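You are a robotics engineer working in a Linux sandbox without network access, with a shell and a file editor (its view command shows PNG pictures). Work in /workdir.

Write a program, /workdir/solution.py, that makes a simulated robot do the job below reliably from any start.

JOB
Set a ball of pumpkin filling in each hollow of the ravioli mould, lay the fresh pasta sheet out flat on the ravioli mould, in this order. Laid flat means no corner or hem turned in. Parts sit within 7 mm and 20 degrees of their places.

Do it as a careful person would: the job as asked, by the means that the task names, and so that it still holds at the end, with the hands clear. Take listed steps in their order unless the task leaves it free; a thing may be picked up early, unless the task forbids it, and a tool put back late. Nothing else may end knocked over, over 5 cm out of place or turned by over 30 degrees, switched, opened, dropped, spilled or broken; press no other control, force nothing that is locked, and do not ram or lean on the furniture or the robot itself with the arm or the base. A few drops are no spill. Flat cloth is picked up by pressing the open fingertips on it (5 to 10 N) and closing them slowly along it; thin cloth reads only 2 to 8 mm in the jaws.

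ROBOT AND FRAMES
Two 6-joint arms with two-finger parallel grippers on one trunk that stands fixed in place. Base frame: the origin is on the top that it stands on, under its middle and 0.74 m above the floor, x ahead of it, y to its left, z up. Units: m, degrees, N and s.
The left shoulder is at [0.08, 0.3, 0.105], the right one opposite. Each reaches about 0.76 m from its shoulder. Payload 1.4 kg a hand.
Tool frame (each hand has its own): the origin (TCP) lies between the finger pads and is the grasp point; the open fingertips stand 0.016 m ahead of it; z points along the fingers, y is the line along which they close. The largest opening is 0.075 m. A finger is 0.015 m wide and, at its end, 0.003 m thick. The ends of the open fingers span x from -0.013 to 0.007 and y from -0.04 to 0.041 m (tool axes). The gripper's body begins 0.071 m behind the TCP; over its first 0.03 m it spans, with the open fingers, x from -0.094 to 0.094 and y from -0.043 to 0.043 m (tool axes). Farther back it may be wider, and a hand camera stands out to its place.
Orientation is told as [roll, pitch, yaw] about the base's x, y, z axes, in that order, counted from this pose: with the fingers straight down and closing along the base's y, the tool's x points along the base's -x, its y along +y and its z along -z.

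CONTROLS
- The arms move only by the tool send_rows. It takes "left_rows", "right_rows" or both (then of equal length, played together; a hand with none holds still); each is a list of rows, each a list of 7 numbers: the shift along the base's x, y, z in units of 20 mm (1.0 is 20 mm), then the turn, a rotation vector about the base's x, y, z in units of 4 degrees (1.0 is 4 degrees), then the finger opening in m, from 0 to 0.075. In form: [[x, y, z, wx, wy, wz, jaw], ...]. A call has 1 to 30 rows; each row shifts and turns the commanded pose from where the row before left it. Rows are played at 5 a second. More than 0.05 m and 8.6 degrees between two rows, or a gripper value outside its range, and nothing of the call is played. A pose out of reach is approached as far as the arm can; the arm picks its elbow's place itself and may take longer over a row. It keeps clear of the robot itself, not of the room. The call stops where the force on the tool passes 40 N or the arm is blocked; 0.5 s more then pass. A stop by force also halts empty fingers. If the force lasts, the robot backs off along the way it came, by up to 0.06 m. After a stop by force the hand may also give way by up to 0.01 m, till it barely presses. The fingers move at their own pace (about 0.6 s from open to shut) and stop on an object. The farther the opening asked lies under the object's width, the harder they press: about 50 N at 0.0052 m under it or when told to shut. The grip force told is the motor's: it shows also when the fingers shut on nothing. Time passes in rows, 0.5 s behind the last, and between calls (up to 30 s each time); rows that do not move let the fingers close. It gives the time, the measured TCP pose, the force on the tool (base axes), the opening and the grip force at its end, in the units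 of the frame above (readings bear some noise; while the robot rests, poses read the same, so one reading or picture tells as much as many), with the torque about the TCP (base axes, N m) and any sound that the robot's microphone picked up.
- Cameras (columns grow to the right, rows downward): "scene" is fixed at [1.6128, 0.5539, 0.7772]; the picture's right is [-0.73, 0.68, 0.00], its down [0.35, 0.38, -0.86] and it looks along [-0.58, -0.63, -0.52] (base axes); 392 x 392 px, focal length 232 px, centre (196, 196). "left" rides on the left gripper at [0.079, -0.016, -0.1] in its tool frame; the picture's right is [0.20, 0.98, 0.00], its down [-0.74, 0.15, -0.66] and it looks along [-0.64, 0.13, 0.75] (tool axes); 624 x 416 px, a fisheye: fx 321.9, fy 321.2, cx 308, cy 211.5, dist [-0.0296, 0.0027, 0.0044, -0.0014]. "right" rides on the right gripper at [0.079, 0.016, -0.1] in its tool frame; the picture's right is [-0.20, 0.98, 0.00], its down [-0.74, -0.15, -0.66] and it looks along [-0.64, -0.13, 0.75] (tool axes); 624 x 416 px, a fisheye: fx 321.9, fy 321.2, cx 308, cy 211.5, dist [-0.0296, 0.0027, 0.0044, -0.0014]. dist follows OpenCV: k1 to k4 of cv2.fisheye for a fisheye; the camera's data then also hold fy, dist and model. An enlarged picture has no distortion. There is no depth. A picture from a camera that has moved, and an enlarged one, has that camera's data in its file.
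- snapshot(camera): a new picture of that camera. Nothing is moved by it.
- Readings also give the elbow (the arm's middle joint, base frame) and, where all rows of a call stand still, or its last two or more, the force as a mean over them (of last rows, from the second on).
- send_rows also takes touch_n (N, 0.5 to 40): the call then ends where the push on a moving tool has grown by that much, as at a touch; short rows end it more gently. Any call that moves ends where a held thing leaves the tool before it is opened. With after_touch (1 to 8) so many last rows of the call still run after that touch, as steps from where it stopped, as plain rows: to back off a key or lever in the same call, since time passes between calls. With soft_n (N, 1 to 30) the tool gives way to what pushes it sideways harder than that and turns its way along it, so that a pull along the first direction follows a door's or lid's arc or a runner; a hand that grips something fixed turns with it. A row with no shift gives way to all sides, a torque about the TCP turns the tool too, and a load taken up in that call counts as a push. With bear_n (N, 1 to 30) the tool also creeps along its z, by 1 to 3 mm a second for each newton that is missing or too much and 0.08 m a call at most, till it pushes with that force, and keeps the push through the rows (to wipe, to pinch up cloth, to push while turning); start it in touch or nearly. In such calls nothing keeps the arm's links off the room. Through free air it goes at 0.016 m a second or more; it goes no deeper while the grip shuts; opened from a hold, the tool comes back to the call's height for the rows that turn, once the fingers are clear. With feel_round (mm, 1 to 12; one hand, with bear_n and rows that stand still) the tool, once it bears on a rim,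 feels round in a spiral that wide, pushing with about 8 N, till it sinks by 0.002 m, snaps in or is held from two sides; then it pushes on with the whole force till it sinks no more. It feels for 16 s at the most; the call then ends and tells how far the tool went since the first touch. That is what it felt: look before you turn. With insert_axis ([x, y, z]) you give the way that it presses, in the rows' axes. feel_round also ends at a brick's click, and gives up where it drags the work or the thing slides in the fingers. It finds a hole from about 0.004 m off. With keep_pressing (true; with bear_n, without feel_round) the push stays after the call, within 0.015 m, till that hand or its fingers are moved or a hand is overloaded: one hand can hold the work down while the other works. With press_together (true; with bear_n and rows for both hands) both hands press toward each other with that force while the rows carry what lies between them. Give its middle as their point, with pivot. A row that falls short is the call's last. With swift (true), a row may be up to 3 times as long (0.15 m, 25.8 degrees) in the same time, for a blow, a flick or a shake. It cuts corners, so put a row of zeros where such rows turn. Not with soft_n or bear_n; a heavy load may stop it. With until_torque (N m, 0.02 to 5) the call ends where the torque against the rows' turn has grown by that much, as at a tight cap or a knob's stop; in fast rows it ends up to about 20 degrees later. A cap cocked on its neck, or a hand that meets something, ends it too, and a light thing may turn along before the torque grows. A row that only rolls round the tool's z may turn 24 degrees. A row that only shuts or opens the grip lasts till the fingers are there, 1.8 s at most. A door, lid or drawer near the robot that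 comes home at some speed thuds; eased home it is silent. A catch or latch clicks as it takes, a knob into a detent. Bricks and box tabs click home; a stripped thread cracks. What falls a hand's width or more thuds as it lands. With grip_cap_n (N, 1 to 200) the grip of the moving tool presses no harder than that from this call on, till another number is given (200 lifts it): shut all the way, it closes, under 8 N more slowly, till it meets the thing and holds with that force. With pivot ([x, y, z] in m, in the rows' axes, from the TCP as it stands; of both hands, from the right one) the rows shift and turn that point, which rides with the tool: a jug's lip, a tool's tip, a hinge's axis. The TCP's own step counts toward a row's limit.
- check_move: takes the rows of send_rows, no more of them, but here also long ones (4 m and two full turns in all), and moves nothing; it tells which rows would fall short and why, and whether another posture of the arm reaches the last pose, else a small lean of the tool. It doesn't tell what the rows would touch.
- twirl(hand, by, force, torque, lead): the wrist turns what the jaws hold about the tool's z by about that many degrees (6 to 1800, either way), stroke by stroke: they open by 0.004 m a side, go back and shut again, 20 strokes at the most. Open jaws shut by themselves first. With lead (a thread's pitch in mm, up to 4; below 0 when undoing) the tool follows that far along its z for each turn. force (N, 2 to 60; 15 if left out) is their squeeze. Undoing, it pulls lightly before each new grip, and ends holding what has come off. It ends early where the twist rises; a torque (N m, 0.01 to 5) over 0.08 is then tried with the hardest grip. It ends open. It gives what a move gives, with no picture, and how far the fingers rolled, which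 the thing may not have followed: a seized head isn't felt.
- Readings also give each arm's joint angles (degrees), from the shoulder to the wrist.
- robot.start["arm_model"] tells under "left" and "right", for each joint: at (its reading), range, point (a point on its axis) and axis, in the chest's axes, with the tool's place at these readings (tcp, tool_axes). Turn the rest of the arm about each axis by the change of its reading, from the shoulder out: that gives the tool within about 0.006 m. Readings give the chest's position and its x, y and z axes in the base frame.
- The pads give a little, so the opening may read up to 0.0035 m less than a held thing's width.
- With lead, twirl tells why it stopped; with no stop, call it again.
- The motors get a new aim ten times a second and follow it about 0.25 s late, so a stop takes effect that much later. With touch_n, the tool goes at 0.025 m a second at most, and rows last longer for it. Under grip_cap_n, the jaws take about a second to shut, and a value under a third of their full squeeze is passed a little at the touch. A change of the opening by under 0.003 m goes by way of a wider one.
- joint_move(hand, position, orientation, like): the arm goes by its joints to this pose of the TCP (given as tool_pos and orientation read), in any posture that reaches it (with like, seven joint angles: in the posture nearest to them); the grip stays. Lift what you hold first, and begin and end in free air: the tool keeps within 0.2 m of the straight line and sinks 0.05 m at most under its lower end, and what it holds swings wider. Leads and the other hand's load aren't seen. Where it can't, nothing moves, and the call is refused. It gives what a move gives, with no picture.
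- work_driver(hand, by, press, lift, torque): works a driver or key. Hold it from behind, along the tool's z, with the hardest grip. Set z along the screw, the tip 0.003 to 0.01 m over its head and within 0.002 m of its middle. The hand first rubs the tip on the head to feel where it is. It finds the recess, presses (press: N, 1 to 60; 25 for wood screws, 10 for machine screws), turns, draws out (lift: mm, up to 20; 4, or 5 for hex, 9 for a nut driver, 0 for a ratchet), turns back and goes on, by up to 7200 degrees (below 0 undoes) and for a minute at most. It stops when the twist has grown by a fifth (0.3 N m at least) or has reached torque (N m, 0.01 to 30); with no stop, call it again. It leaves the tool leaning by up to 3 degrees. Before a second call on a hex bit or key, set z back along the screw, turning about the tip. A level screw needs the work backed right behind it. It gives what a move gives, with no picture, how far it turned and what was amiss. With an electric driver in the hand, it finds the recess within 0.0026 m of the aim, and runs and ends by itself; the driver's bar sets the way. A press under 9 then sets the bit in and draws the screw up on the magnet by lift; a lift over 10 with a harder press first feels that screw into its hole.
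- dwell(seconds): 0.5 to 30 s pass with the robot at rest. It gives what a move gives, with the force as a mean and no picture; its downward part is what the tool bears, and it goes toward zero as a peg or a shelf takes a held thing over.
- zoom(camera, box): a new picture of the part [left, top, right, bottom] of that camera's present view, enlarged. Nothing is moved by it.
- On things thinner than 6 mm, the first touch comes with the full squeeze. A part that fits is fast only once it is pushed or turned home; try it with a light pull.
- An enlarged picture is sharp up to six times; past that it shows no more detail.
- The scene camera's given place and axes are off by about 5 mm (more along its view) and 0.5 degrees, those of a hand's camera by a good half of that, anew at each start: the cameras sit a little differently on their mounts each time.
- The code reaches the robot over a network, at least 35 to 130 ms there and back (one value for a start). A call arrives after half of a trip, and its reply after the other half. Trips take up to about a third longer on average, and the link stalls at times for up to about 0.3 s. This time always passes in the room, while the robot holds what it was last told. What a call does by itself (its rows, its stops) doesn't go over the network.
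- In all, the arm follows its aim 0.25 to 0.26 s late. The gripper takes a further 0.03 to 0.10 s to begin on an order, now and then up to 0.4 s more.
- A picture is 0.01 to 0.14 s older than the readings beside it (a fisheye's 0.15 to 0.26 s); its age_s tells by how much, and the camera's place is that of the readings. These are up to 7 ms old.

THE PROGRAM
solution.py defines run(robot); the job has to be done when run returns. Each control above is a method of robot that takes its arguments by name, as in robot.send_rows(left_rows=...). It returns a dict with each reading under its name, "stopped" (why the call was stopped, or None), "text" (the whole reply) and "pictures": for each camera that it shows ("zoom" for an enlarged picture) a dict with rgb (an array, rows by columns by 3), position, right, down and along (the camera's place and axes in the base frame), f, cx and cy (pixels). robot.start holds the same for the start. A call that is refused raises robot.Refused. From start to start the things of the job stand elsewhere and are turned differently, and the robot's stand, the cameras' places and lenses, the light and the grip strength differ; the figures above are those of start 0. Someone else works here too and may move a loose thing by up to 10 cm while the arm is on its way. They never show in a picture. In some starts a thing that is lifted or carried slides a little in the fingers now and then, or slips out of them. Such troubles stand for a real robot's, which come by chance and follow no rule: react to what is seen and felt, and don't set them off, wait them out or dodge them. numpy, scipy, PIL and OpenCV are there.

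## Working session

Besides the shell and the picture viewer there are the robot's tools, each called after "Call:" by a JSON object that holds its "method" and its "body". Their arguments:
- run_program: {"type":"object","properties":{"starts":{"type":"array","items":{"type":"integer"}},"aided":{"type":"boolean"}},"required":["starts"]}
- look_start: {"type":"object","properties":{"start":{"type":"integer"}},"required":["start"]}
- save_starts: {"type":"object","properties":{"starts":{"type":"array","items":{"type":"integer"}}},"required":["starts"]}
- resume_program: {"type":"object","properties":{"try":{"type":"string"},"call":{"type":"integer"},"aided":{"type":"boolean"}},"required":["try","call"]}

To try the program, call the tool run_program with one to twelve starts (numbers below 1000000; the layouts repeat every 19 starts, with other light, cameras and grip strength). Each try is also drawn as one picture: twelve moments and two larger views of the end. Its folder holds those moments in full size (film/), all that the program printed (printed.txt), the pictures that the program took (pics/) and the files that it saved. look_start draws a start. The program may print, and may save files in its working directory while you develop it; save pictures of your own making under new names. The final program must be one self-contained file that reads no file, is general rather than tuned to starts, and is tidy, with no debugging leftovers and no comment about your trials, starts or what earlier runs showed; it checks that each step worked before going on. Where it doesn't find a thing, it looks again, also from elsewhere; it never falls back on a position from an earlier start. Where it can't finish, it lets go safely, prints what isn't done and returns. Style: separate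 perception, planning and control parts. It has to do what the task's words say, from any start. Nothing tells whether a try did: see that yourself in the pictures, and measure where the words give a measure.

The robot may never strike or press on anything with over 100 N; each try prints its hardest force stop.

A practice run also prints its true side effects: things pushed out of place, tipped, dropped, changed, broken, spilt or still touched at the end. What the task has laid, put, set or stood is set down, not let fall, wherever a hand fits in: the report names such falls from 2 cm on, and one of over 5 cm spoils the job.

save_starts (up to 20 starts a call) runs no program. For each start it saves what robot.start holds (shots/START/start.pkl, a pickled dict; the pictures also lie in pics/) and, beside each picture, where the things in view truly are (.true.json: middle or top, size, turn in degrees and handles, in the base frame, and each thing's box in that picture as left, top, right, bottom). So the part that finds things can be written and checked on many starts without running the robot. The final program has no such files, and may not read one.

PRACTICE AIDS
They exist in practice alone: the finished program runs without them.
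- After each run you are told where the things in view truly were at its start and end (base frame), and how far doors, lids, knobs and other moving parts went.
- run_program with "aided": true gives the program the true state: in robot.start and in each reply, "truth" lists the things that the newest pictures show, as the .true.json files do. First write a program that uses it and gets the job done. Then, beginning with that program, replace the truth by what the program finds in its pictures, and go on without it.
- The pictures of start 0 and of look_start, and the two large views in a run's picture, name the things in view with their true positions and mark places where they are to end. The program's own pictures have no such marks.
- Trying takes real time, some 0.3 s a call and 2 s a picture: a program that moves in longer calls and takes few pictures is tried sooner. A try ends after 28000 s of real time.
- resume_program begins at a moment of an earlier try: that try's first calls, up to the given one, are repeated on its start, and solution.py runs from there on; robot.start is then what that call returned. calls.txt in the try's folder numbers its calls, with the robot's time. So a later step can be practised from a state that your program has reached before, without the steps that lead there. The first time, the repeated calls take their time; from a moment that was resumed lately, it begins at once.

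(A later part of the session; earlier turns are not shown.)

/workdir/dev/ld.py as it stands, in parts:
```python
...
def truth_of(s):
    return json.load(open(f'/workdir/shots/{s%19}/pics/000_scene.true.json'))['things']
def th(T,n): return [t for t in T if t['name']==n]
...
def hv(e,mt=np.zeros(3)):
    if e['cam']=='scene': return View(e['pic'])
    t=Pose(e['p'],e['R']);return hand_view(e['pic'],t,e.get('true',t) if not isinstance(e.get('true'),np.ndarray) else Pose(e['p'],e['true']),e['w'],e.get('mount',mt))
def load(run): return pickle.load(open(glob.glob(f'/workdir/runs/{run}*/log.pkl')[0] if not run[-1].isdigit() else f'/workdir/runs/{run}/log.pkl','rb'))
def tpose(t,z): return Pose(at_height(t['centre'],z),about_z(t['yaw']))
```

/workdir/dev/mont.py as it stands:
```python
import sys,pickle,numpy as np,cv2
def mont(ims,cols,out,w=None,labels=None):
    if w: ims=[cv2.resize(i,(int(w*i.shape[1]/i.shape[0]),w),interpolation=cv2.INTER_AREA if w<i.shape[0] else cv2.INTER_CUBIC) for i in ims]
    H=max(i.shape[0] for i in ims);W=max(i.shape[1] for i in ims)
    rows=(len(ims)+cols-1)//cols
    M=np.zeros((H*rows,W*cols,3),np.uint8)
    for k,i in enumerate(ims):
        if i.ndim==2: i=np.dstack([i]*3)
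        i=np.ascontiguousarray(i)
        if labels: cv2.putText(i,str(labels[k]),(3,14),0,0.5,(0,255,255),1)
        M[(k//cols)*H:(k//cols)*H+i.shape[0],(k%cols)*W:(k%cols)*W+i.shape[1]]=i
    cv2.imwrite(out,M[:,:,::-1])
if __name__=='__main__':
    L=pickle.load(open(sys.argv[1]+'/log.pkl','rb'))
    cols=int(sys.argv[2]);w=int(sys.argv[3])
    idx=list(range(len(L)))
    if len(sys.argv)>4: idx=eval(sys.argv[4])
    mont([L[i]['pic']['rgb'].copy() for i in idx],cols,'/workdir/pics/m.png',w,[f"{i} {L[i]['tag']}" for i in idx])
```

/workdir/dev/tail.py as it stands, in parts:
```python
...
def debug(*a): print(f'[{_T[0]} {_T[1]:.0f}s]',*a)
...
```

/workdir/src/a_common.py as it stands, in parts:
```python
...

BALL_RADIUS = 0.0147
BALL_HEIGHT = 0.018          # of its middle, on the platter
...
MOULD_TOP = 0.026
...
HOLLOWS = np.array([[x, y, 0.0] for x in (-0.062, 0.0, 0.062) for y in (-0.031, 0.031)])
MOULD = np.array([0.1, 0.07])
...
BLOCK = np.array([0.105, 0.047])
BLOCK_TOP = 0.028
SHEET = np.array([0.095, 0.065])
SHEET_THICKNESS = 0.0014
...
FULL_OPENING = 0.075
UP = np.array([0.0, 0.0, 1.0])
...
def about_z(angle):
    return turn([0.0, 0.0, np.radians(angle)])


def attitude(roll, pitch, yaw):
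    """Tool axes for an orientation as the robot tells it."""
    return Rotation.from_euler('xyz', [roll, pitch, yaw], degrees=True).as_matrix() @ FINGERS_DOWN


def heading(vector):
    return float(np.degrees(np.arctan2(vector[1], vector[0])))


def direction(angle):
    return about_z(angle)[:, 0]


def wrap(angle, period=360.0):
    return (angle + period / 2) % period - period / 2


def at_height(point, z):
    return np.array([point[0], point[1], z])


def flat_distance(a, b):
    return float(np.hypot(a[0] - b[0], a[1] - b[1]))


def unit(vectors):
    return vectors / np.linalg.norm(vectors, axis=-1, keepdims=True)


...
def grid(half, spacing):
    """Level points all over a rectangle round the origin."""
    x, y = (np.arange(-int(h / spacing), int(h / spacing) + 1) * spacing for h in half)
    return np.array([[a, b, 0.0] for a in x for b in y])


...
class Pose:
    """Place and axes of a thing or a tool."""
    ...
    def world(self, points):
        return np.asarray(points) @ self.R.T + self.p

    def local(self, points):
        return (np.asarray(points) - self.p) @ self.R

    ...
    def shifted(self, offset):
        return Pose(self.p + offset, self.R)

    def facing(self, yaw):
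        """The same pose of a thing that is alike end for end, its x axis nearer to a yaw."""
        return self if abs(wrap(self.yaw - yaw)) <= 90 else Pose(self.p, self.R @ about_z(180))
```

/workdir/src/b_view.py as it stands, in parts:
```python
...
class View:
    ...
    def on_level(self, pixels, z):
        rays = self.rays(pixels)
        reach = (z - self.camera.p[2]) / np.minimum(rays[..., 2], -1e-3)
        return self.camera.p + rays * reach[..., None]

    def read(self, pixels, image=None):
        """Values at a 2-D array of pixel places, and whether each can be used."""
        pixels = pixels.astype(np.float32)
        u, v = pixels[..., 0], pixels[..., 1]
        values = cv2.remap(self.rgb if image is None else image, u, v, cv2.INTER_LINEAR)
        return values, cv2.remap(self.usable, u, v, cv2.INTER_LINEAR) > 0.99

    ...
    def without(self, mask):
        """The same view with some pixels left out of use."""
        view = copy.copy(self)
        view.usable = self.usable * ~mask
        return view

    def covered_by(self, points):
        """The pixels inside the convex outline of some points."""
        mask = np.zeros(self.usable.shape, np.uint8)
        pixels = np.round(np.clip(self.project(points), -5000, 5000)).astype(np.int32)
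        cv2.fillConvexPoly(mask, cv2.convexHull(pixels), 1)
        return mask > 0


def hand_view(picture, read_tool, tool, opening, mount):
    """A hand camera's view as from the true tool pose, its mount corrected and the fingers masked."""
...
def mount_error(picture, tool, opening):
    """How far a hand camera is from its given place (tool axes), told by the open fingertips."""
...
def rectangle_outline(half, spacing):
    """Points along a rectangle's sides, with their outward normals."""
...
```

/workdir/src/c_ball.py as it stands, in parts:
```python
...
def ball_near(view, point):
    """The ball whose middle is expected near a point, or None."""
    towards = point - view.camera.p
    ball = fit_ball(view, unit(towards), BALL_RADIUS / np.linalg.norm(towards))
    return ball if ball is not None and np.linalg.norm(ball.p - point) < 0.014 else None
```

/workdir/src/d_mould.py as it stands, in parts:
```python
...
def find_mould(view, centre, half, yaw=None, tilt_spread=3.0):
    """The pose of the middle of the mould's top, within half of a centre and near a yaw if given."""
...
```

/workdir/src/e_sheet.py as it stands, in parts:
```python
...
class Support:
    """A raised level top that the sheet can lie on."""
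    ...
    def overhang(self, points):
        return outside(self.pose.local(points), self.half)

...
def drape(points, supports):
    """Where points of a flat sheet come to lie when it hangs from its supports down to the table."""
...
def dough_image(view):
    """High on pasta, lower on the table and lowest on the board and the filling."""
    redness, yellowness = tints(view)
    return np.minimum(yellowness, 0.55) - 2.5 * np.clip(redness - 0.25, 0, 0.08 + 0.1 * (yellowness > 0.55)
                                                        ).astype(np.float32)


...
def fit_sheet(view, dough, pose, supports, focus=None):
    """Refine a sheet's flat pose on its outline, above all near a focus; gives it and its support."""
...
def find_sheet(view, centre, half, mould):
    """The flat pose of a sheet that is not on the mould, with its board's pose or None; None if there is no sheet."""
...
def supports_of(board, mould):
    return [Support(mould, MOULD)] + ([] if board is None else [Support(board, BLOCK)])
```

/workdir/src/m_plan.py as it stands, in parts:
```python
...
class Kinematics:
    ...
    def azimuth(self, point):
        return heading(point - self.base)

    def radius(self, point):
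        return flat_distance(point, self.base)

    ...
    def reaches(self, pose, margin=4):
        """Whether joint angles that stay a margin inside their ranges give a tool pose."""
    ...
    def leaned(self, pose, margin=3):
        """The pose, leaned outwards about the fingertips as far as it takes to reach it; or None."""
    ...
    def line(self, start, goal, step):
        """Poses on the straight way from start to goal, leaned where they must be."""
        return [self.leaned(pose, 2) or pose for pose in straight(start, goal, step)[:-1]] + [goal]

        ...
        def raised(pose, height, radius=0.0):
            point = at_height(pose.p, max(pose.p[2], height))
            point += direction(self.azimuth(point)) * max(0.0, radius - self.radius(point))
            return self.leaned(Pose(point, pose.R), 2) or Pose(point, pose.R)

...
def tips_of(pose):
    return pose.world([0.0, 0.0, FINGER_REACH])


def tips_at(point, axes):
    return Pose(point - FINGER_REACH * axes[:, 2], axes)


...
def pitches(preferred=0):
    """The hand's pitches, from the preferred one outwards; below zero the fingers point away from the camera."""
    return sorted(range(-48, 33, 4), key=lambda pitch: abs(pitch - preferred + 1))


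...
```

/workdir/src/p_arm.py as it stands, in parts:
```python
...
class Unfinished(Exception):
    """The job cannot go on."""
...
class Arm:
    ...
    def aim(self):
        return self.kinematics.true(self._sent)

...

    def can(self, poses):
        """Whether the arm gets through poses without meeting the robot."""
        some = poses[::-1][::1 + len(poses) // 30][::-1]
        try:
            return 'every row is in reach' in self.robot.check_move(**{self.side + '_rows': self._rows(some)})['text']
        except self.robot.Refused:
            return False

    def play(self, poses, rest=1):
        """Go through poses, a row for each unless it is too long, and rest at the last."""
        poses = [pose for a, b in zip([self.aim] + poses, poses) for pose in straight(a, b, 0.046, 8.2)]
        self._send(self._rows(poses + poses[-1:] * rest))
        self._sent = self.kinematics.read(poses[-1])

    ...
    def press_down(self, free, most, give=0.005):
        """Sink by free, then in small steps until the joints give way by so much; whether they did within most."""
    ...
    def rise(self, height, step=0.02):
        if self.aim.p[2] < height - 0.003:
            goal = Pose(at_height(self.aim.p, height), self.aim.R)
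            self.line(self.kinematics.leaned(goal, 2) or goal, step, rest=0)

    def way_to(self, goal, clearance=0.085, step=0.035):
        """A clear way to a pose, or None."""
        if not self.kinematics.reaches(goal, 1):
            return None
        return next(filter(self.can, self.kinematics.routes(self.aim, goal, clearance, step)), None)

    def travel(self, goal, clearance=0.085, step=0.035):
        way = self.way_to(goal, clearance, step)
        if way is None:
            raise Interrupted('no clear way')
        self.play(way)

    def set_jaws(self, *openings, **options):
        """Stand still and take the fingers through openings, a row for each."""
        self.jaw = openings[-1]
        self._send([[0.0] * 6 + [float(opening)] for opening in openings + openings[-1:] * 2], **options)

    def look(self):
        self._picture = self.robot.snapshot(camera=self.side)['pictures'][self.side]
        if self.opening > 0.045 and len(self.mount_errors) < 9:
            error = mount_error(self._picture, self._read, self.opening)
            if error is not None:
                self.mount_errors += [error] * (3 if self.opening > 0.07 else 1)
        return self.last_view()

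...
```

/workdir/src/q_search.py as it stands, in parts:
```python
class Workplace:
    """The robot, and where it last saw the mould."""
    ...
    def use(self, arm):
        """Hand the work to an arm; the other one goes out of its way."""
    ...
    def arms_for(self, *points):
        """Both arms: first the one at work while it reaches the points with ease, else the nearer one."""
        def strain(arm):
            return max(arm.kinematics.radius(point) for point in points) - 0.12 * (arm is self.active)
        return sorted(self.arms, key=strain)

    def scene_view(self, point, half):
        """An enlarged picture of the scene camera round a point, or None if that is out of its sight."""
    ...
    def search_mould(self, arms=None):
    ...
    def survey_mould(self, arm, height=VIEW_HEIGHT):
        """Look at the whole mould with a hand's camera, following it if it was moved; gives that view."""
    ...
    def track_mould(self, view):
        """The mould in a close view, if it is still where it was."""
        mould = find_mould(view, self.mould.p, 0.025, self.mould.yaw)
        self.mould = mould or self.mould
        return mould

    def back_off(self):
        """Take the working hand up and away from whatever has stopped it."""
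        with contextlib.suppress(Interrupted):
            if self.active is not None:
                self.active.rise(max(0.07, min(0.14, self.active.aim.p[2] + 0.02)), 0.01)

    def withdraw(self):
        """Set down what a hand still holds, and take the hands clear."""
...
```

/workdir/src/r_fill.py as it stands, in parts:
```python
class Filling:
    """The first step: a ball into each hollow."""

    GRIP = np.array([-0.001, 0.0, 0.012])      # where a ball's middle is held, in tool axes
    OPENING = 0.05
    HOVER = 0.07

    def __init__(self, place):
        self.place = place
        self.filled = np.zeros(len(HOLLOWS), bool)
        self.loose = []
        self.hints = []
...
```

```bash
cd /workdir; cat > dev/balls.py <<'E'
exec(open('/workdir/dev/ld.py').read())
L=load(sys.argv[1]);last=''
for i,e in enumerate(L):
    T=e['truth'] or [];ms=[t for t in th(T,'ravioli mould') if 'centre' in t]
    if not ms: continue
    m=tpose(ms[0],MOULD_TOP);o={}
    for b in th(T,'pumpkin filling ball'):
        p=m.local(np.array(b['centre']));d=p-HOLLOWS;k=np.linalg.norm(d[:,:2],axis=1).argmin()
        if np.linalg.norm(d[k,:2])<0.02 and p[2]<0.005: o[k]=f"{k}:{d[k,0]*1000:.0f},{d[k,1]*1000:.0f},z{b['centre'][2]*1000:.0f},t{b.get('tilt')}"
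    s=' '.join(o[k] for k in sorted(o))
    if s!=last and s: print(i,e['tag'],s);last=s
E
python3 dev/balls.py 015_start4; python3 dev/mont.py runs/015_start4 3 300 "[1,7,8,9,-2,-1]"
```

```text
6 c28 29s 3:1,-4,z29,t1
7 c35 36s 3:0,-3,z21,t0
11 c57 56s 1:0,-4,z23,t13 3:0,-3,z21,t0
15 c77 76s 1:0,-4,z23,t13 3:0,-3,z21,t0 5:1,-3,z30,t1
16 c84 84s 1:0,-4,z23,t13 3:0,-3,z21,t0 5:0,-4,z21,t0
19 c97 98s 1:0,-4,z23,t13 2:1,-3,z29,t1 3:0,-3,z21,t0 5:0,-4,z21,t0
20 c104 105s 1:0,-4,z23,t13 2:1,-3,z21,t0 3:0,-3,z21,t0 5:0,-4,z21,t0
23 c117 118s 0:0,-3,z30,t0 1:0,-4,z23,t13 2:1,-3,z21,t0 3:0,-3,z21,t0 5:0,-4,z21,t0
24 c124 125s 0:0,-3,z21,t0 1:0,-4,z23,t13 2:1,-3,z21,t0 3:0,-3,z21,t0 5:0,-4,z21,t0
28 c142 144s 0:0,-3,z21,t0 1:0,-4,z23,t13 2:1,-3,z21,t0 3:0,-3,z21,t0 4:2,-4,z30,t1 5:0,-4,z21,t0
29 c147 149s 0:0,-3,z21,t0 1:0,-4,z23,t13 2:1,-3,z21,t0 3:0,-3,z21,t0 4:2,-4,z21,t0 5:0,-4,z21,t0
```

View /workdir/pics/m.png

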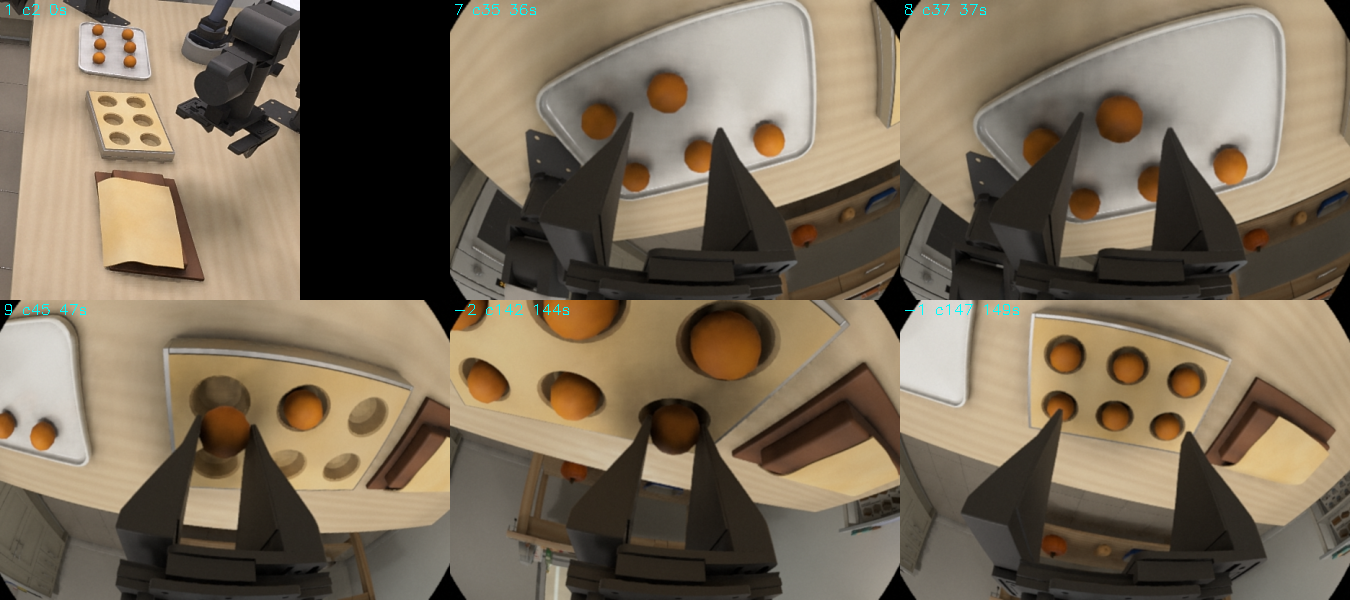

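```bash
cd /workdir; cat > dev/t2.py <<'E'
exec(open('/workdir/dev/ld.py').read())
print(sorted({(s,tuple(b['size'])) for s in range(19) for b in th(truth_of(s),'pumpkin filling ball')})[:40])
for run in sys.argv[1:]:
    L=load(run);held=[];seat=[];mts=[]
    for e in L:
        if e['cam']!='scene' and e['w']>0.045 and len(mts)<6:
            m_=mount_error(e['pic'],Pose(e['p'],e['R']),e['w'])
            if m_ is not None: mts.append(m_)
    mt=np.median(mts,0)
    for i,e in enumerate(L):
        T=e['truth'] or [];ms=[t for t in th(T,'ravioli mould') if 'centre' in t]
        if e['cam']=='scene' or not ms: continue
        m=tpose(ms[0],MOULD_TOP)
        if flat_distance(e['p'],m.p)>0.1: continue
        v=hv(e,mt);f=find_mould(v,m.p,0.025,m.yaw)
        if f is None: continue
        tool=Pose(e['p'],e['R'])
        for b in th(T,'pumpkin filling ball'):
            P=f.world(m.local(np.array(b['centre'])))
            if flat_distance(P,f.p)>0.1: continue
            q=ball_near(v,P)
            if q is None: continue
            d=np.linalg.norm(P-v.camera.p);r=BALL_RADIUS*d/np.linalg.norm(q.p-v.camera.p)
            off=tool.R.T@(v.camera.p+q.sight*d-P)
            if np.linalg.norm(P-tool.p)<0.025: held.append(np.r_[r,off,tool.local(P)]*1000)
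            elif q.whole>0.7: seat.append(np.r_[r,off]*1000)
    print(run,'mount',mt*1000,'held',len(held),np.median(held,0).round(2) if held else '',np.std(held,0) if held else '','seated',len(seat),np.median(seat,0) if seat else '')
    print('   r',np.round([h[0] for h in held],2).tolist())
E
python3 dev/t2.py 015_start4 009_start1 009_start13 004_start0 005_start0 006_start4 007_start5 2>&1 | tail -20
```

```text
[(1, (0.03, 0.029, 0.025)), (2, (0.03, 0.029, 0.025)), (3, (0.03, 0.029, 0.025)), (4, (0.03, 0.029, 0.025)), (5, (0.03, 0.029, 0.025)), (6, (0.03, 0.029, 0.025)), (7, (0.03, 0.029, 0.025)), (8, (0.03, 0.029, 0.025)), (9, (0.03, 0.029, 0.025)), (10, (0.03, 0.029, 0.025)), (11, (0.03, 0.029, 0.025)), (12, (0.03, 0.029, 0.025)), (13, (0.03, 0.029, 0.025)), (14, (0.03, 0.029, 0.025)), (15, (0.03, 0.029, 0.025)), (16, (0.03, 0.029, 0.025)), (17, (0.03, 0.029, 0.025)), (18, (0.03, 0.029, 0.025))]
015_start4 mount [-2.6 -1.5  3.4] held 14 [15.2  0.2  0.2  0.1 -2.4 -0.  15.3] [0.1 0.2 0.3 0.2 1.6 0.2 1.3] seated 11 [15.  -0.   0.5 -0.1]
   r [15.14, 15.17, 15.23, 15.23, 15.22, 15.24, 15.28, 15.29, 15.33, 15.25, 15.28, 15.14, 15.18, 15.19]
009_start1 mount [-0.4  3.2  1. ] held 18 [15.2 -0.1  0.  -0.  -1.2  0.3 14.6] [0.1 0.4 0.3 0.3 1.  0.4 0.7] seated 12 [15.1 -0.3 -0.  -0.2]
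   r [15.14, 15.2, 15.23, 15.14, 15.06, 15.13, 15.12, 15.11, 15.25, 15.21, 15.39, 15.31, 15.19, 15.27, 15.23, 15.07, 15.01, 15.05]
009_start13 mount [ 0.2  1.4 -1.3] held 12 [15.3  0.5 -0.1  0.4 -3.9  0.2 16.1] [0.1 0.4 0.3 0.3 1.  0.4 1.3] seated 6 [15.2  0.5 -0.2  0.1]
   r [15.22, 15.27, 15.32, 15.38, 15.31, 15.31, 15.33, 15.36, 15.34, 15.41, 15.43, 15.4]
Traceback (most recent call last):
  File "/workdir/dev/t2.py", line 4, in <module>
    L=load(run);held=[];seat=[];mts=[]
  File "<string>", line 19, in load
FileNotFoundError: [Errno 2] No such file or directory: '/workdir/runs/004_start0/log.pkl'
```

```bash
cd /workdir; python3 - <<'E'
import re
def sub(f,a,b):
    s=open(f).read();assert a in s,(f,a);open(f,'w').write(s.replace(a,b))
sub('src/a_common.py','BALL_RADIUS = 0.0147','BALL_RADIUS = 0.0152')
sub('src/r_fill.py','[-0.001, 0.0, 0.012]','[-0.001, 0.0, 0.014]')
sub('src/m_plan.py','range(-48, 33, 4)','range(-36, 33, 4)')
sub('src/p_arm.py','''    def can(self, poses):
        """Whether the arm gets through poses without meeting the robot."""
        some = poses[::-1][::1 + len(poses) // 30][::-1]
''','''    def can(self, way, onward=()):
        """Whether the arm gets along a way, and on through a few more poses, without meeting the robot."""
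        some = way[::-1][::1 + len(way) // (30 - len(onward))][::-1] + list(onward)
''')
sub('src/b_view.py','''    def covered_by(self''','''    def raised(self, height):
        """The same view from a camera that is in truth so much higher."""
        view = copy.copy(self)
        view.camera = self.camera.shifted(height * UP)
        return view

    def covered_by(self''')
sub('src/e_sheet.py','''    return np.minimum(yellowness, 0.55) - 2.5 * np.clip(redness - 0.25, 0, 0.08 + 0.1 * (yellowness > 0.55)
                                                        ).astype(np.float32)''','''    too_red = np.clip(redness - 0.25, 0, np.where(yellowness > 0.55, 0.18, 0.08))
    return (np.minimum(yellowness, 0.55) - 2.5 * too_red).astype(np.float32)''')
E
cat > src/n_plan_sheet.py <<'E'


# The sheet is pinched at the middle of a short hem and drawn lengthwise onto the mould.
# Its pose and the mould's are taken with their x axes pointing the way of that draw.

PINCH_OPENING = 0.05
PINCH = np.array([SHEET[0] - 0.015, 0.0, 0.0])      # the middle between the fingers, on the sheet
FOOTING = PINCH + np.array([[0.031, 0.0, 0.0], [-0.031, 0.0, 0.0]])
DRAW_HEIGHT = 0.07
ENTRY = np.array([-0.1, 0.0, DRAW_HEIGHT])          # of the fingertips, from the middle of the mould's top
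LANDING = np.array([[0.015, 0.0, DRAW_HEIGHT], [0.045, 0.0, 0.032], [0.061, 0.0, 0.013]])


@dataclass
class Hold:
    """How the hand holds the sheet: the side to which its camera stands, and its pitch."""
    kinematics: Kinematics
    side: int
    pitch: float

    def level(self, yaw, point):
        return tips_at(point, attitude(0, self.pitch, yaw + 90 * self.side))

    def at(self, yaw, point):
        pose = self.level(yaw, point)
        return self.kinematics.leaned(pose) or pose

    def over(self, frame, point):
        return self.at(frame.yaw, frame.world(point))


def holds(kinematics, sheet, mould):
    """Holds with which an arm can pinch the sheet and draw it onto the mould, the most upright first."""
    spot = at_height(sheet.world(PINCH), BLOCK_TOP)
    spot += 0.01 * direction(kinematics.azimuth(spot))
    for pitch in pitches():
        for side in (-1, 1):
            hold = Hold(kinematics, side, pitch)
            if (all(kinematics.reaches(hold.level(sheet.yaw, spot + z * UP)) for z in (0.03, -0.01))
                    and all(kinematics.reaches(pose, 3) and pose.R[2, 2] < -0.72
                            for pose in (hold.over(mould, ENTRY), hold.over(mould, LANDING[-1])))):
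                yield hold


def footing(sheet, board, shifts=np.zeros(3)):
    """How far inside the block's top both pinching fingers stand, with the sheet shifted."""
    block = Support(board, BLOCK)
    return -np.max([block.overhang(foot + shifts) for foot in sheet.world(FOOTING)], 0)


def strokes(sheet, board):
    """Ways of a fingertip on the sheet that slide its hem onto the block, as (start, shift); best first.

    The finger presses near the edge that leads, as cloth can be pulled but not pushed.
    """
    shifts = grid([0.16, 0.16], 0.004)
    shift = min(shifts[footing(sheet, board, shifts) > 0.017], key=np.linalg.norm)
    way = unit(shift)
    block = Support(board, BLOCK)
    places = grid(SHEET - 0.012, 0.005)
    spots = at_height(sheet.p, BLOCK_TOP + SHEET_THICKNESS) + places @ sheet.R.T
    along = way @ sheet.R
    ahead = np.min((SHEET - places[:, :2] * np.sign(along[:2])) / (np.abs(along[:2]) + 1e-6), 1)
    aside = np.abs(np.cross(spots - sheet.world(0.25 * PINCH), way)[:, 2])
    lengths = np.linspace(0, min(np.linalg.norm(shift), 0.05), 11)
    on_block = np.array([block.overhang(spots + length * way) < -0.011 for length in lengths])
    room = lengths[np.maximum(np.cumprod(on_block, 0).sum(0) - 1, 0)]
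    cost = ahead + 0.6 * aside + 1.5 * (lengths[-1] - room)
    for index in sorted(np.nonzero(room > 0.3 * lengths[-1])[0], key=cost.__getitem__)[:60:6]:
        yield spots[index], room[index] * way


def pressing_poses(kinematics, start, shift):
    """Poses of the shut fingers on a point from which they can make a stroke, the most upright first."""
    far = max(start, start + shift, key=kinematics.radius) + 0.025 * UP
    far += 0.008 * direction(kinematics.azimuth(far))
    asides = (0, 45, -45, 90, -90) if kinematics.radius(far) < 0.53 else (70, -70, 90, -90)
    for aside in asides:
        pose = kinematics.leaned(tips_at(far, attitude(0, 0, kinematics.azimuth(far) + aside)))
        if pose is not None and pose.R[2, 2] < -0.68:
            yield tips_at(start, pose.R)
E
cat > src/s_cover.py <<'E'


class Covering:
    """The second step: the sheet onto the filled mould."""

    def __init__(self, place):
        self.place = place
        self.sheet = self.board = None

    def run(self):
        self.search()
        arm = self.place.arms_for(self.sheet.p, self.place.mould.p)[0]
        for _ in range(14):
            try:
                self.survey(arm)
                if self.board is not None and footing(self.sheet, self.board) < 0.008:
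                    self.slide(arm)
                    continue
                chosen, hold = self.choose_hold()
                if chosen is not arm:
                    arm = chosen
                elif self.carry(arm, hold):
                    return
            except Interrupted as reason:
                debug('interrupted', reason)
                self.place.back_off()
        raise Unfinished('the sheet is not laid on the mould')

    def note(self, sheet, board):
        self.sheet = sheet.facing(heading(self.place.mould.p - sheet.p))
        self.place.mould = self.place.mould.facing(self.sheet.yaw)
        self.board = board

    def search(self):
        def anywhere(view):
            centre = view.on_level(view.centre, 0.02) if view.fisheye is None else view.camera.p
            return find_sheet(view, centre, 0.3, self.place.mould)

        found = self.place.search(anywhere, [] if self.sheet is None else [self.sheet.p])
        if found is None:
            raise Unfinished('the sheet was not found')
        self.note(*found)

    def survey(self, arm):
        """Look at the whole sheet and its board with a hand's camera, following it if it was moved."""
        if not arm.pose_errors:
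            self.place.survey_mould(arm)
        arm.jaw = 0.0
        for _ in range(4):
            view = self.place.hand_view(arm, self.sheet.p, back=0.05)
            found = None if view is None else find_sheet(view, self.sheet.p, 0.15, self.place.mould)
            if found is None:
                debug('sheet not seen')
                self.search()
                continue
            moved = flat_distance(found[0].p, self.sheet.p)
            self.note(*found)
            debug('sheet', self.sheet.p * 1000, round(self.sheet.yaw, 1), 'board', self.board and (self.board.p * 1000, round(self.board.yaw, 1), round(footing(self.sheet, self.board) * 1000)), true_sheet(self.place))
            if moved < 0.06:
                return
        raise Unfinished('the sheet could not be seen from close by')

    def slide(self, arm):
        """Slide the sheet on its board with the shut fingers, towards where its hem can be pinched."""
        for start, shift in strokes(self.sheet, self.board):
            for pose in pressing_poses(arm.kinematics, start, shift):
                way = arm.way_to(pose.shifted(0.018 * UP))
                if way is not None and arm.can(way, [pose, pose.shifted(shift)]):
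                    arm.play(way)
                    touched = arm.press_down(0.012, 0.036)
                    debug('slide', start * 1000, shift * 1000, touched, tips_of(arm.tool) * 1000, (arm.tool.p - arm.aim.p) * 1000, arm.force)
                    if touched:
                        arm.shift(shift + 0.005 * unit(shift), 0.005)
                        debug('slid', tips_of(arm.tool) * 1000, (arm.tool.p - arm.aim.p) * 1000, arm.force)
                    arm.shift(arm.tool.p - arm.aim.p + 0.02 * UP, 0.008, rest=0)
                    return
        raise Unfinished('the hem of the sheet cannot be brought onto the board')

    def choose_hold(self):
        mould = self.place.mould
        for arm in self.place.arms_for(self.sheet.p, mould.p):
            self.place.use(arm)
            for hold in holds(arm.kinematics, self.sheet, mould):
                pinch = hold.level(self.sheet.yaw, at_height(self.sheet.world(PINCH), BLOCK_TOP))
                way = arm.way_to(pinch.shifted(0.02 * UP))
                onward = [pinch, pinch.shifted(0.03 * UP), hold.over(mould, ENTRY)]
                onward += [hold.over(mould, point) for point in (*LANDING, LANDING[-1] + [0.01, 0, -0.01])]
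                if way is not None and arm.can(way, onward):
                    debug('hold', arm.side, hold.side, hold.pitch)
                    return arm, hold
        raise Unfinished('no hand can draw the sheet onto the mould')

    def carry(self, arm, hold):
        """Rehearse the draw with the empty hand, then pinch the sheet and draw it; whether it was laid."""
        place = self.place
        arm.jaw = 0.0
        seen = []
        for point in (LANDING[-1] + 0.025 * UP, ENTRY):
            arm.travel(hold.over(place.mould, point), 0.08)
            seen.append(place.track_mould(arm.look()))
            debug('rehearse', seen[-1] and (seen[-1].p * 1000, round(seen[-1].yaw, 1), np.degrees(seen[-1].R[:2, 2])))
            if seen[-1] is None:
                place.survey_mould(arm)
                return False
        at_landing, at_entry = seen
        gripped = self.pinch(arm, hold)
        if gripped is None:
            return False
        offset = (gripped - PINCH) * [1, 1, 0]
        lifted = hold.at(self.sheet.yaw, at_height(tips_of(arm.aim), MOULD_TOP + DRAW_HEIGHT))
        self.draw(arm, [lifted, hold.over(at_entry, ENTRY + offset)])
        debug('entry', true_sheet(place, True), round(arm.opening * 1000, 1))
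        now = place.track_mould(arm.look())
        debug('mould now', now and (now.p * 1000, round(now.yaw, 1)))
        for point in LANDING:
            self.draw(arm, [hold.over(at_landing, point + offset)])
            debug('landing', at_landing.local(tips_of(arm.tool)) * 1000, true_sheet(place, True), round(arm.opening * 1000, 1))
            arm.look()
        arm.set_jaws(0.008, 0.016, 0.024, 0.032, 0.04)
        arm.rise(0.09, 0.01)
        debug('laid', true_sheet(place, True))
        arm.jaw = 0.0
        place.hand_view(arm, place.mould.p)
        arm.travel(hold.over(place.mould, [0, 0, 0.1]))
        arm.look()
        return True

    @staticmethod
    def draw(arm, stations):
        path = [arm.aim]
        for station in stations:
            path += arm.kinematics.line(path[-1], station, 0.008)
        arm.play(path[1:])

    def see_hem(self, view):
        """Place the sheet anew from a view close to its hem; whether it is still about where it was."""
        view = view.without(view.covered_by(self.place.mould.world(grid(MOULD, 0.005))))
        supports = supports_of(self.board, self.place.mould)
        sheet, support = fit_sheet(view, dough_image(view), self.sheet, supports, self.sheet.world(PINCH))
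        debug('   hem', self.sheet.local(sheet.p) * 1000, round(sheet.yaw - self.sheet.yaw, 1), round(support, 2))
        if support < 0.5:
            return False
        if self.board is not None:
            self.board = Pose(sheet.world(self.sheet.local(self.board.p)), sheet.R @ self.sheet.R.T @ self.board.R)
        self.sheet = sheet
        return True

    def pinch(self, arm, hold):
        """Press the open fingers on the hem and shut them; gives the point of the sheet that is held, or None."""
        def stand():
            spot = drape(self.sheet.world([PINCH]), supports_of(self.board, self.place.mould))[0]
            return hold.level(self.sheet.yaw, spot)

        arm.jaw = PINCH_OPENING
        arm.travel(stand().shifted(0.025 * UP), 0.08)
        if not self.see_hem(arm.look()):
            return None
        for _ in range(3):
            arm.line(stand().shifted(0.013 * UP), 0.01)
            if not arm.press_down(0.007, 0.034):
                return None
            sunk = stand().p[2] - arm.tool.p[2]
            if not self.see_hem(arm.look().raised(sunk)):
                return None
            gripped = self.sheet.local(tips_of(arm.tool))
            debug('touch', round(sunk * 1000, 1), gripped * 1000, round(wrap(heading(arm.tool.R[:, 1]) - self.sheet.yaw, 180), 1), (arm.tool.p - arm.aim.p) * 1000, arm.force)
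            if abs(gripped[0] - PINCH[0]) < 0.005 and abs(gripped[1]) < 0.007:
                break
            arm.shift(0.018 * UP, 0.008, rest=0)
        arm.set_jaws(*np.linspace(PINCH_OPENING, 0, 9)[1:], grip_cap_n=200)
        arm.shift(0.018 * UP, 0.006)
        debug('pinched', round(arm.opening * 1000, 1))
        if arm.opening > 0.002:
            return gripped
        arm.shift(-0.008 * UP, 0.006)
        arm.set_jaws(0.015, 0.03, PINCH_OPENING)
        return None
E
cat > src/z_run.py <<'E'


def run(robot):
    place = Workplace(robot)
    try:
        Filling(place).run()
        Covering(place).run()
    except (Unfinished, Interrupted) as reason:
        print('Not done:', reason)
    place.withdraw()
E
cat >> dev/tail.py <<'E'
def true_sheet(place,rel=False):
    robot=place.robot
    if robot.start.get('truth') is None: return ''
    T=robot.truth or []
    if rel: place.scene_view(place.mould.p,0.2);T=robot.truth or []
    for t in T:
        if t['name']=='ravioli mould' and 'centre' in t: _M[:]=[Pose(at_height(t['centre'],MOULD_TOP),about_z(t['yaw']))]
    fmt=lambda a: str((np.array(a)*1000).round().astype(int).tolist()).replace(' ','')
    out=''
    for x in T:
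        if x['name']=='fresh pasta sheet':
            C=np.array(x['own_corners'])
            if rel:
                m=_M[0].facing(place.mould.yaw);out+=f"TRUE {fmt(m.local(np.array(x['centre'])))} {fmt(m.local(C))} {x['lies_open']}"
            else: out+=f"TRUE {fmt(x['centre'])} {heading(C[0]+C[3]-C[1]-C[2]):.1f} hem {fmt((C[0]+C[3])/2)}"
        if x['name']=='pasta board' and not rel: out+=f" board {fmt(x['centre'][:2])} {x['yaw']}"
    return out
_M=[]
E
cat > dev/xs.py <<'E'
def experiment(robot):
    place=Workplace(robot)
    place.search_mould()
    arm=place.arms[0];arm.jaw=FULL_OPENING
    place.survey_mould(arm)
    try: Covering(place).run()
    except (Unfinished, Interrupted) as reason: print('Not done:', reason)
    place.withdraw()
E
dev/build.sh dev/xs.py; sed -n 143,149p runs/015_start4/calls.txt | cut -c1-150
```

```text
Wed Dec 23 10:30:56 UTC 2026
143 145.7 s send_rows
144 146.7 s send_rows
145 146.8 s check_move
146 149.3 s send_rows
147 149.4 s snapshot
148 149.9 s check_move
149 155.3 s send_rows
```

Call:
{"method": "resume_program", "body": {"try": "015_start4", "call": 147, "aided": true}}

```text
start 4: the program ran to its end; ended at 226 s after 64 calls; force stops 0; side effects: none; picture: runs/016_start4/film.png
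truly, at the start (base frame, m): ravioli mould middle [0.391, 0.091, 0.013], turned 53.0 degrees; pumpkin filling ball middle [0.254, -0.114, 0.018], turned -119.0 degrees; fresh pasta sheet middle [0.597, 0.287, 0.025], its own corners [[0.572, 0.177, 0.009], [0.704, 0.313, 0.001], [0.617, 0.396, 0.029], [0.487, 0.266, 0.029]], 99% lying open; ravioli mould top [0.391, 0.091, 0.026], turned 53.0 degrees; pasta board middle [0.569, 0.286, 0.014], turned 49.0 degrees; white platter middle [0.18, -0.133, 0.006], turned 43.0 degrees
truly, at the end (base frame, m): ravioli mould middle [0.391, 0.091, 0.013], turned 53.0 degrees; fresh pasta sheet middle [0.388, 0.091, 0.033], its own corners [[0.389, -0.023, 0.027], [0.492, 0.135, 0.028], [0.382, 0.201, 0.025], [0.291, 0.046, 0.027]], 97% lying open; ravioli mould top [0.391, 0.091, 0.026], turned 53.0 degrees; white platter middle [0.18, -0.133, 0.006], turned 43.0 degrees
[6 153s] survey left [390.   91.7  26. ] 55.7 [ 0.   0.  -3.7] [0.2 0.6 0. ]
[18 174s] sheet [592.1 289.9  20. ] -132.9 board (array([567.7, 287.7,  28. ]), 50.9, 11) TRUE [597,287,25] -134.6 hem [530,222,19] board [569,286] 49.0
[20 174s] hold left 1 -12
[23 179s] rehearse (array([386.7,  91.2,  26.5]), -124.0, array([0.2, 0.7]))
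[26 182s] rehearse (array([394. ,  88.2,  24.8]), -124.2, array([ 0.2, -0. ]))
[29 185s]    hem [-1.1 -0.4  0. ] -1.4 0.62
[36 191s]    hem [-2.  -1.2  0. ] 0.3 0.59
[36 191s] touch 2.3 [81.6 -1.   7.1] 0.2 [-0.9  1.4  3.7] [ 4.1 -0.7  7.2]
[38 197s] pinched 2.9
[40 202s] entry TRUE [-139,3,30] [[-61,53,65],[-212,74,3],[-218,-54,-6],[-77,-53,75]] 0.74 2.9
[41 202s] mould now (array([394. ,  87.7,  25. ]), -124.2)
[43 206s] landing [16.5 -2.1 69.2] TRUE [-28,-4,33] [[50,53,65],[-112,56,-6],[-102,-73,0],[41,-54,78]] 0.78 2.9
[46 208s] landing [46.6 -2.2 33. ] TRUE [-11,-3,17] [[77,56,27],[-104,55,-2],[-92,-73,-1],[72,-52,42]] 0.88 2.9
[49 210s] landing [63.1 -2.5 13.4] TRUE [1,-3,10] [[91,57,6],[-96,54,3],[-82,-73,-1],[89,-50,22]] 0.92 2.9
[53 215s] laid TRUE [2,-2,7] [[92,67,1],[-96,54,2],[-82,-73,-1],[96,-53,1]] 0.97
```

```bash
cd /workdir; python3 - <<'E'
import pickle
L=pickle.load(open('runs/016_start4/log.pkl','rb'))
print([(i,e['cam'][0],e['tag']) for i,e in enumerate(L)])
E
python3 dev/mont.py runs/016_start4 3 330 "[i for i in range(len(L)) if L[i]['cam']!='scene' or i==len(L)-3][-12:]"
```

```text
[(0, 's', 'c1 0s'), (1, 'l', 'c6 153s'), (2, 's', 'c7 153s'), (3, 's', 'c8 153s'), (4, 's', 'c9 153s'), (5, 's', 'c10 153s'), (6, 's', 'c11 153s'), (7, 's', 'c12 153s'), (8, 'l', 'c15 164s'), (9, 'l', 'c18 174s'), (10, 'l', 'c23 179s'), (11, 'l', 'c26 182s'), (12, 'l', 'c29 185s'), (13, 'l', 'c36 191s'), (14, 's', 'c40 202s'), (15, 'l', 'c41 202s'), (16, 's', 'c43 206s'), (17, 'l', 'c44 206s'), (18, 's', 'c46 208s'), (19, 'l', 'c47 208s'), (20, 's', 'c49 210s'), (21, 'l', 'c50 210s'), (22, 's', 'c53 215s'), (23, 'l', 'c56 217s'), (24, 'l', 'c59 219s')]
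```

View /workdir/pics/m.png

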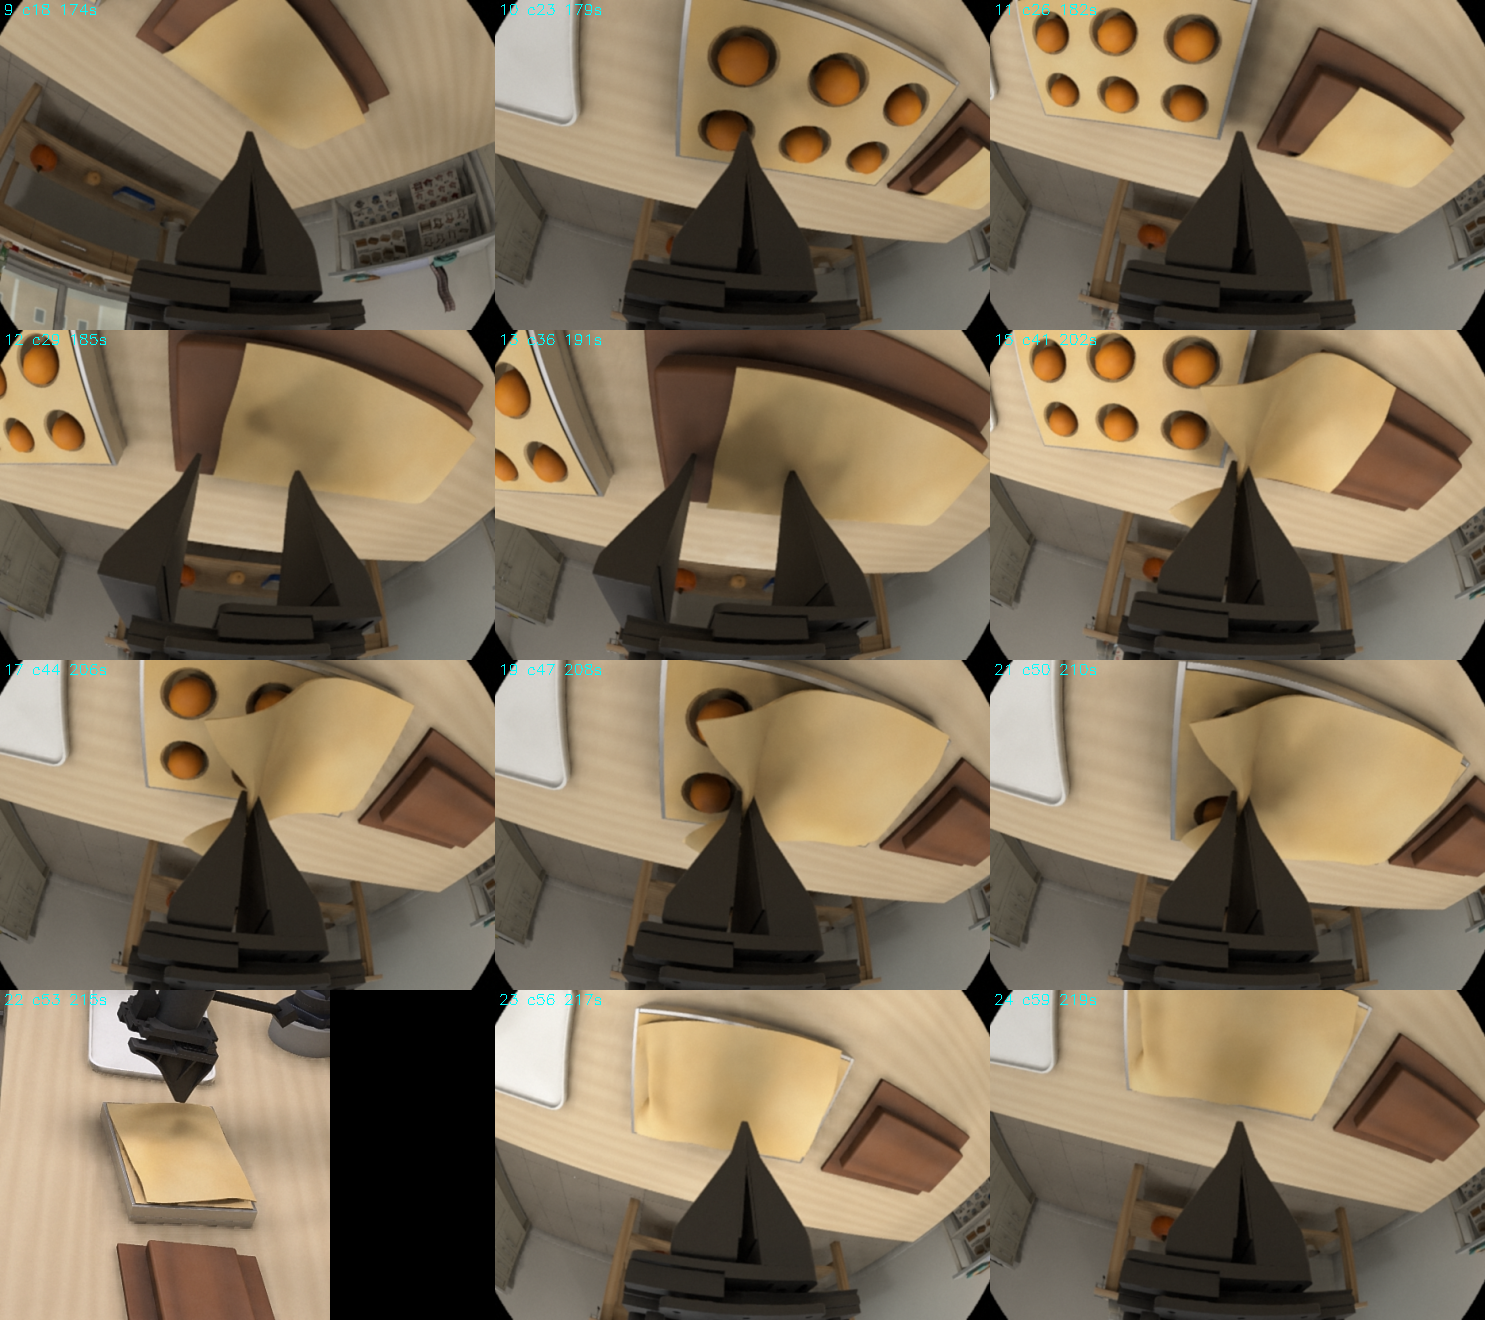

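```bash
cd /workdir; cat > dev/t3.py <<'E'
exec(open('/workdir/dev/ld.py').read())
L=load('016_start4');T=truth_of(4);m=tpose(th(T,'ravioli mould')[0],MOULD_TOP)
ims=[]
for i in (2,3,4,8,12,13):
    v=hv(L[i]);t=time.time()
    c=v.on_level(v.centre,0.02) if v.fisheye is None else v.camera.p
    f=find_sheet(v,c,0.3,m)
    print(i,c,None if f is None else (f[0].p*1000,f[0].yaw),round(time.time()-t,1))
    im=L[i]['pic']['rgb'].copy()
    if f: draw(im,v,drape(f[0].world(rectangle_outline(SHEET,0.008)[0]),supports_of(f[1],m)))
    ims.append(im)
mont(ims,3,'pics/m.png',330)
E
python3 dev/t3.py
```

```text
2 [ 0.7 -0.3  0. ] None 1.1
3 [ 0.7 -0.3  0. ] None 1.0
4 [ 0.7 -0.3  0. ] None 0.8
8 [0.3 0.3 0.2] (array([598.4, 298.4,  20. ]), 47.09965910751429) 1.8
12 [0.5 0.3 0.2] (array([593.6, 291.4,  20. ]), 46.17783277620996) 1.9
13 [0.5 0.3 0.1] (array([593.4, 294.1,  20. ]), 46.62665205518386) 1.8
```

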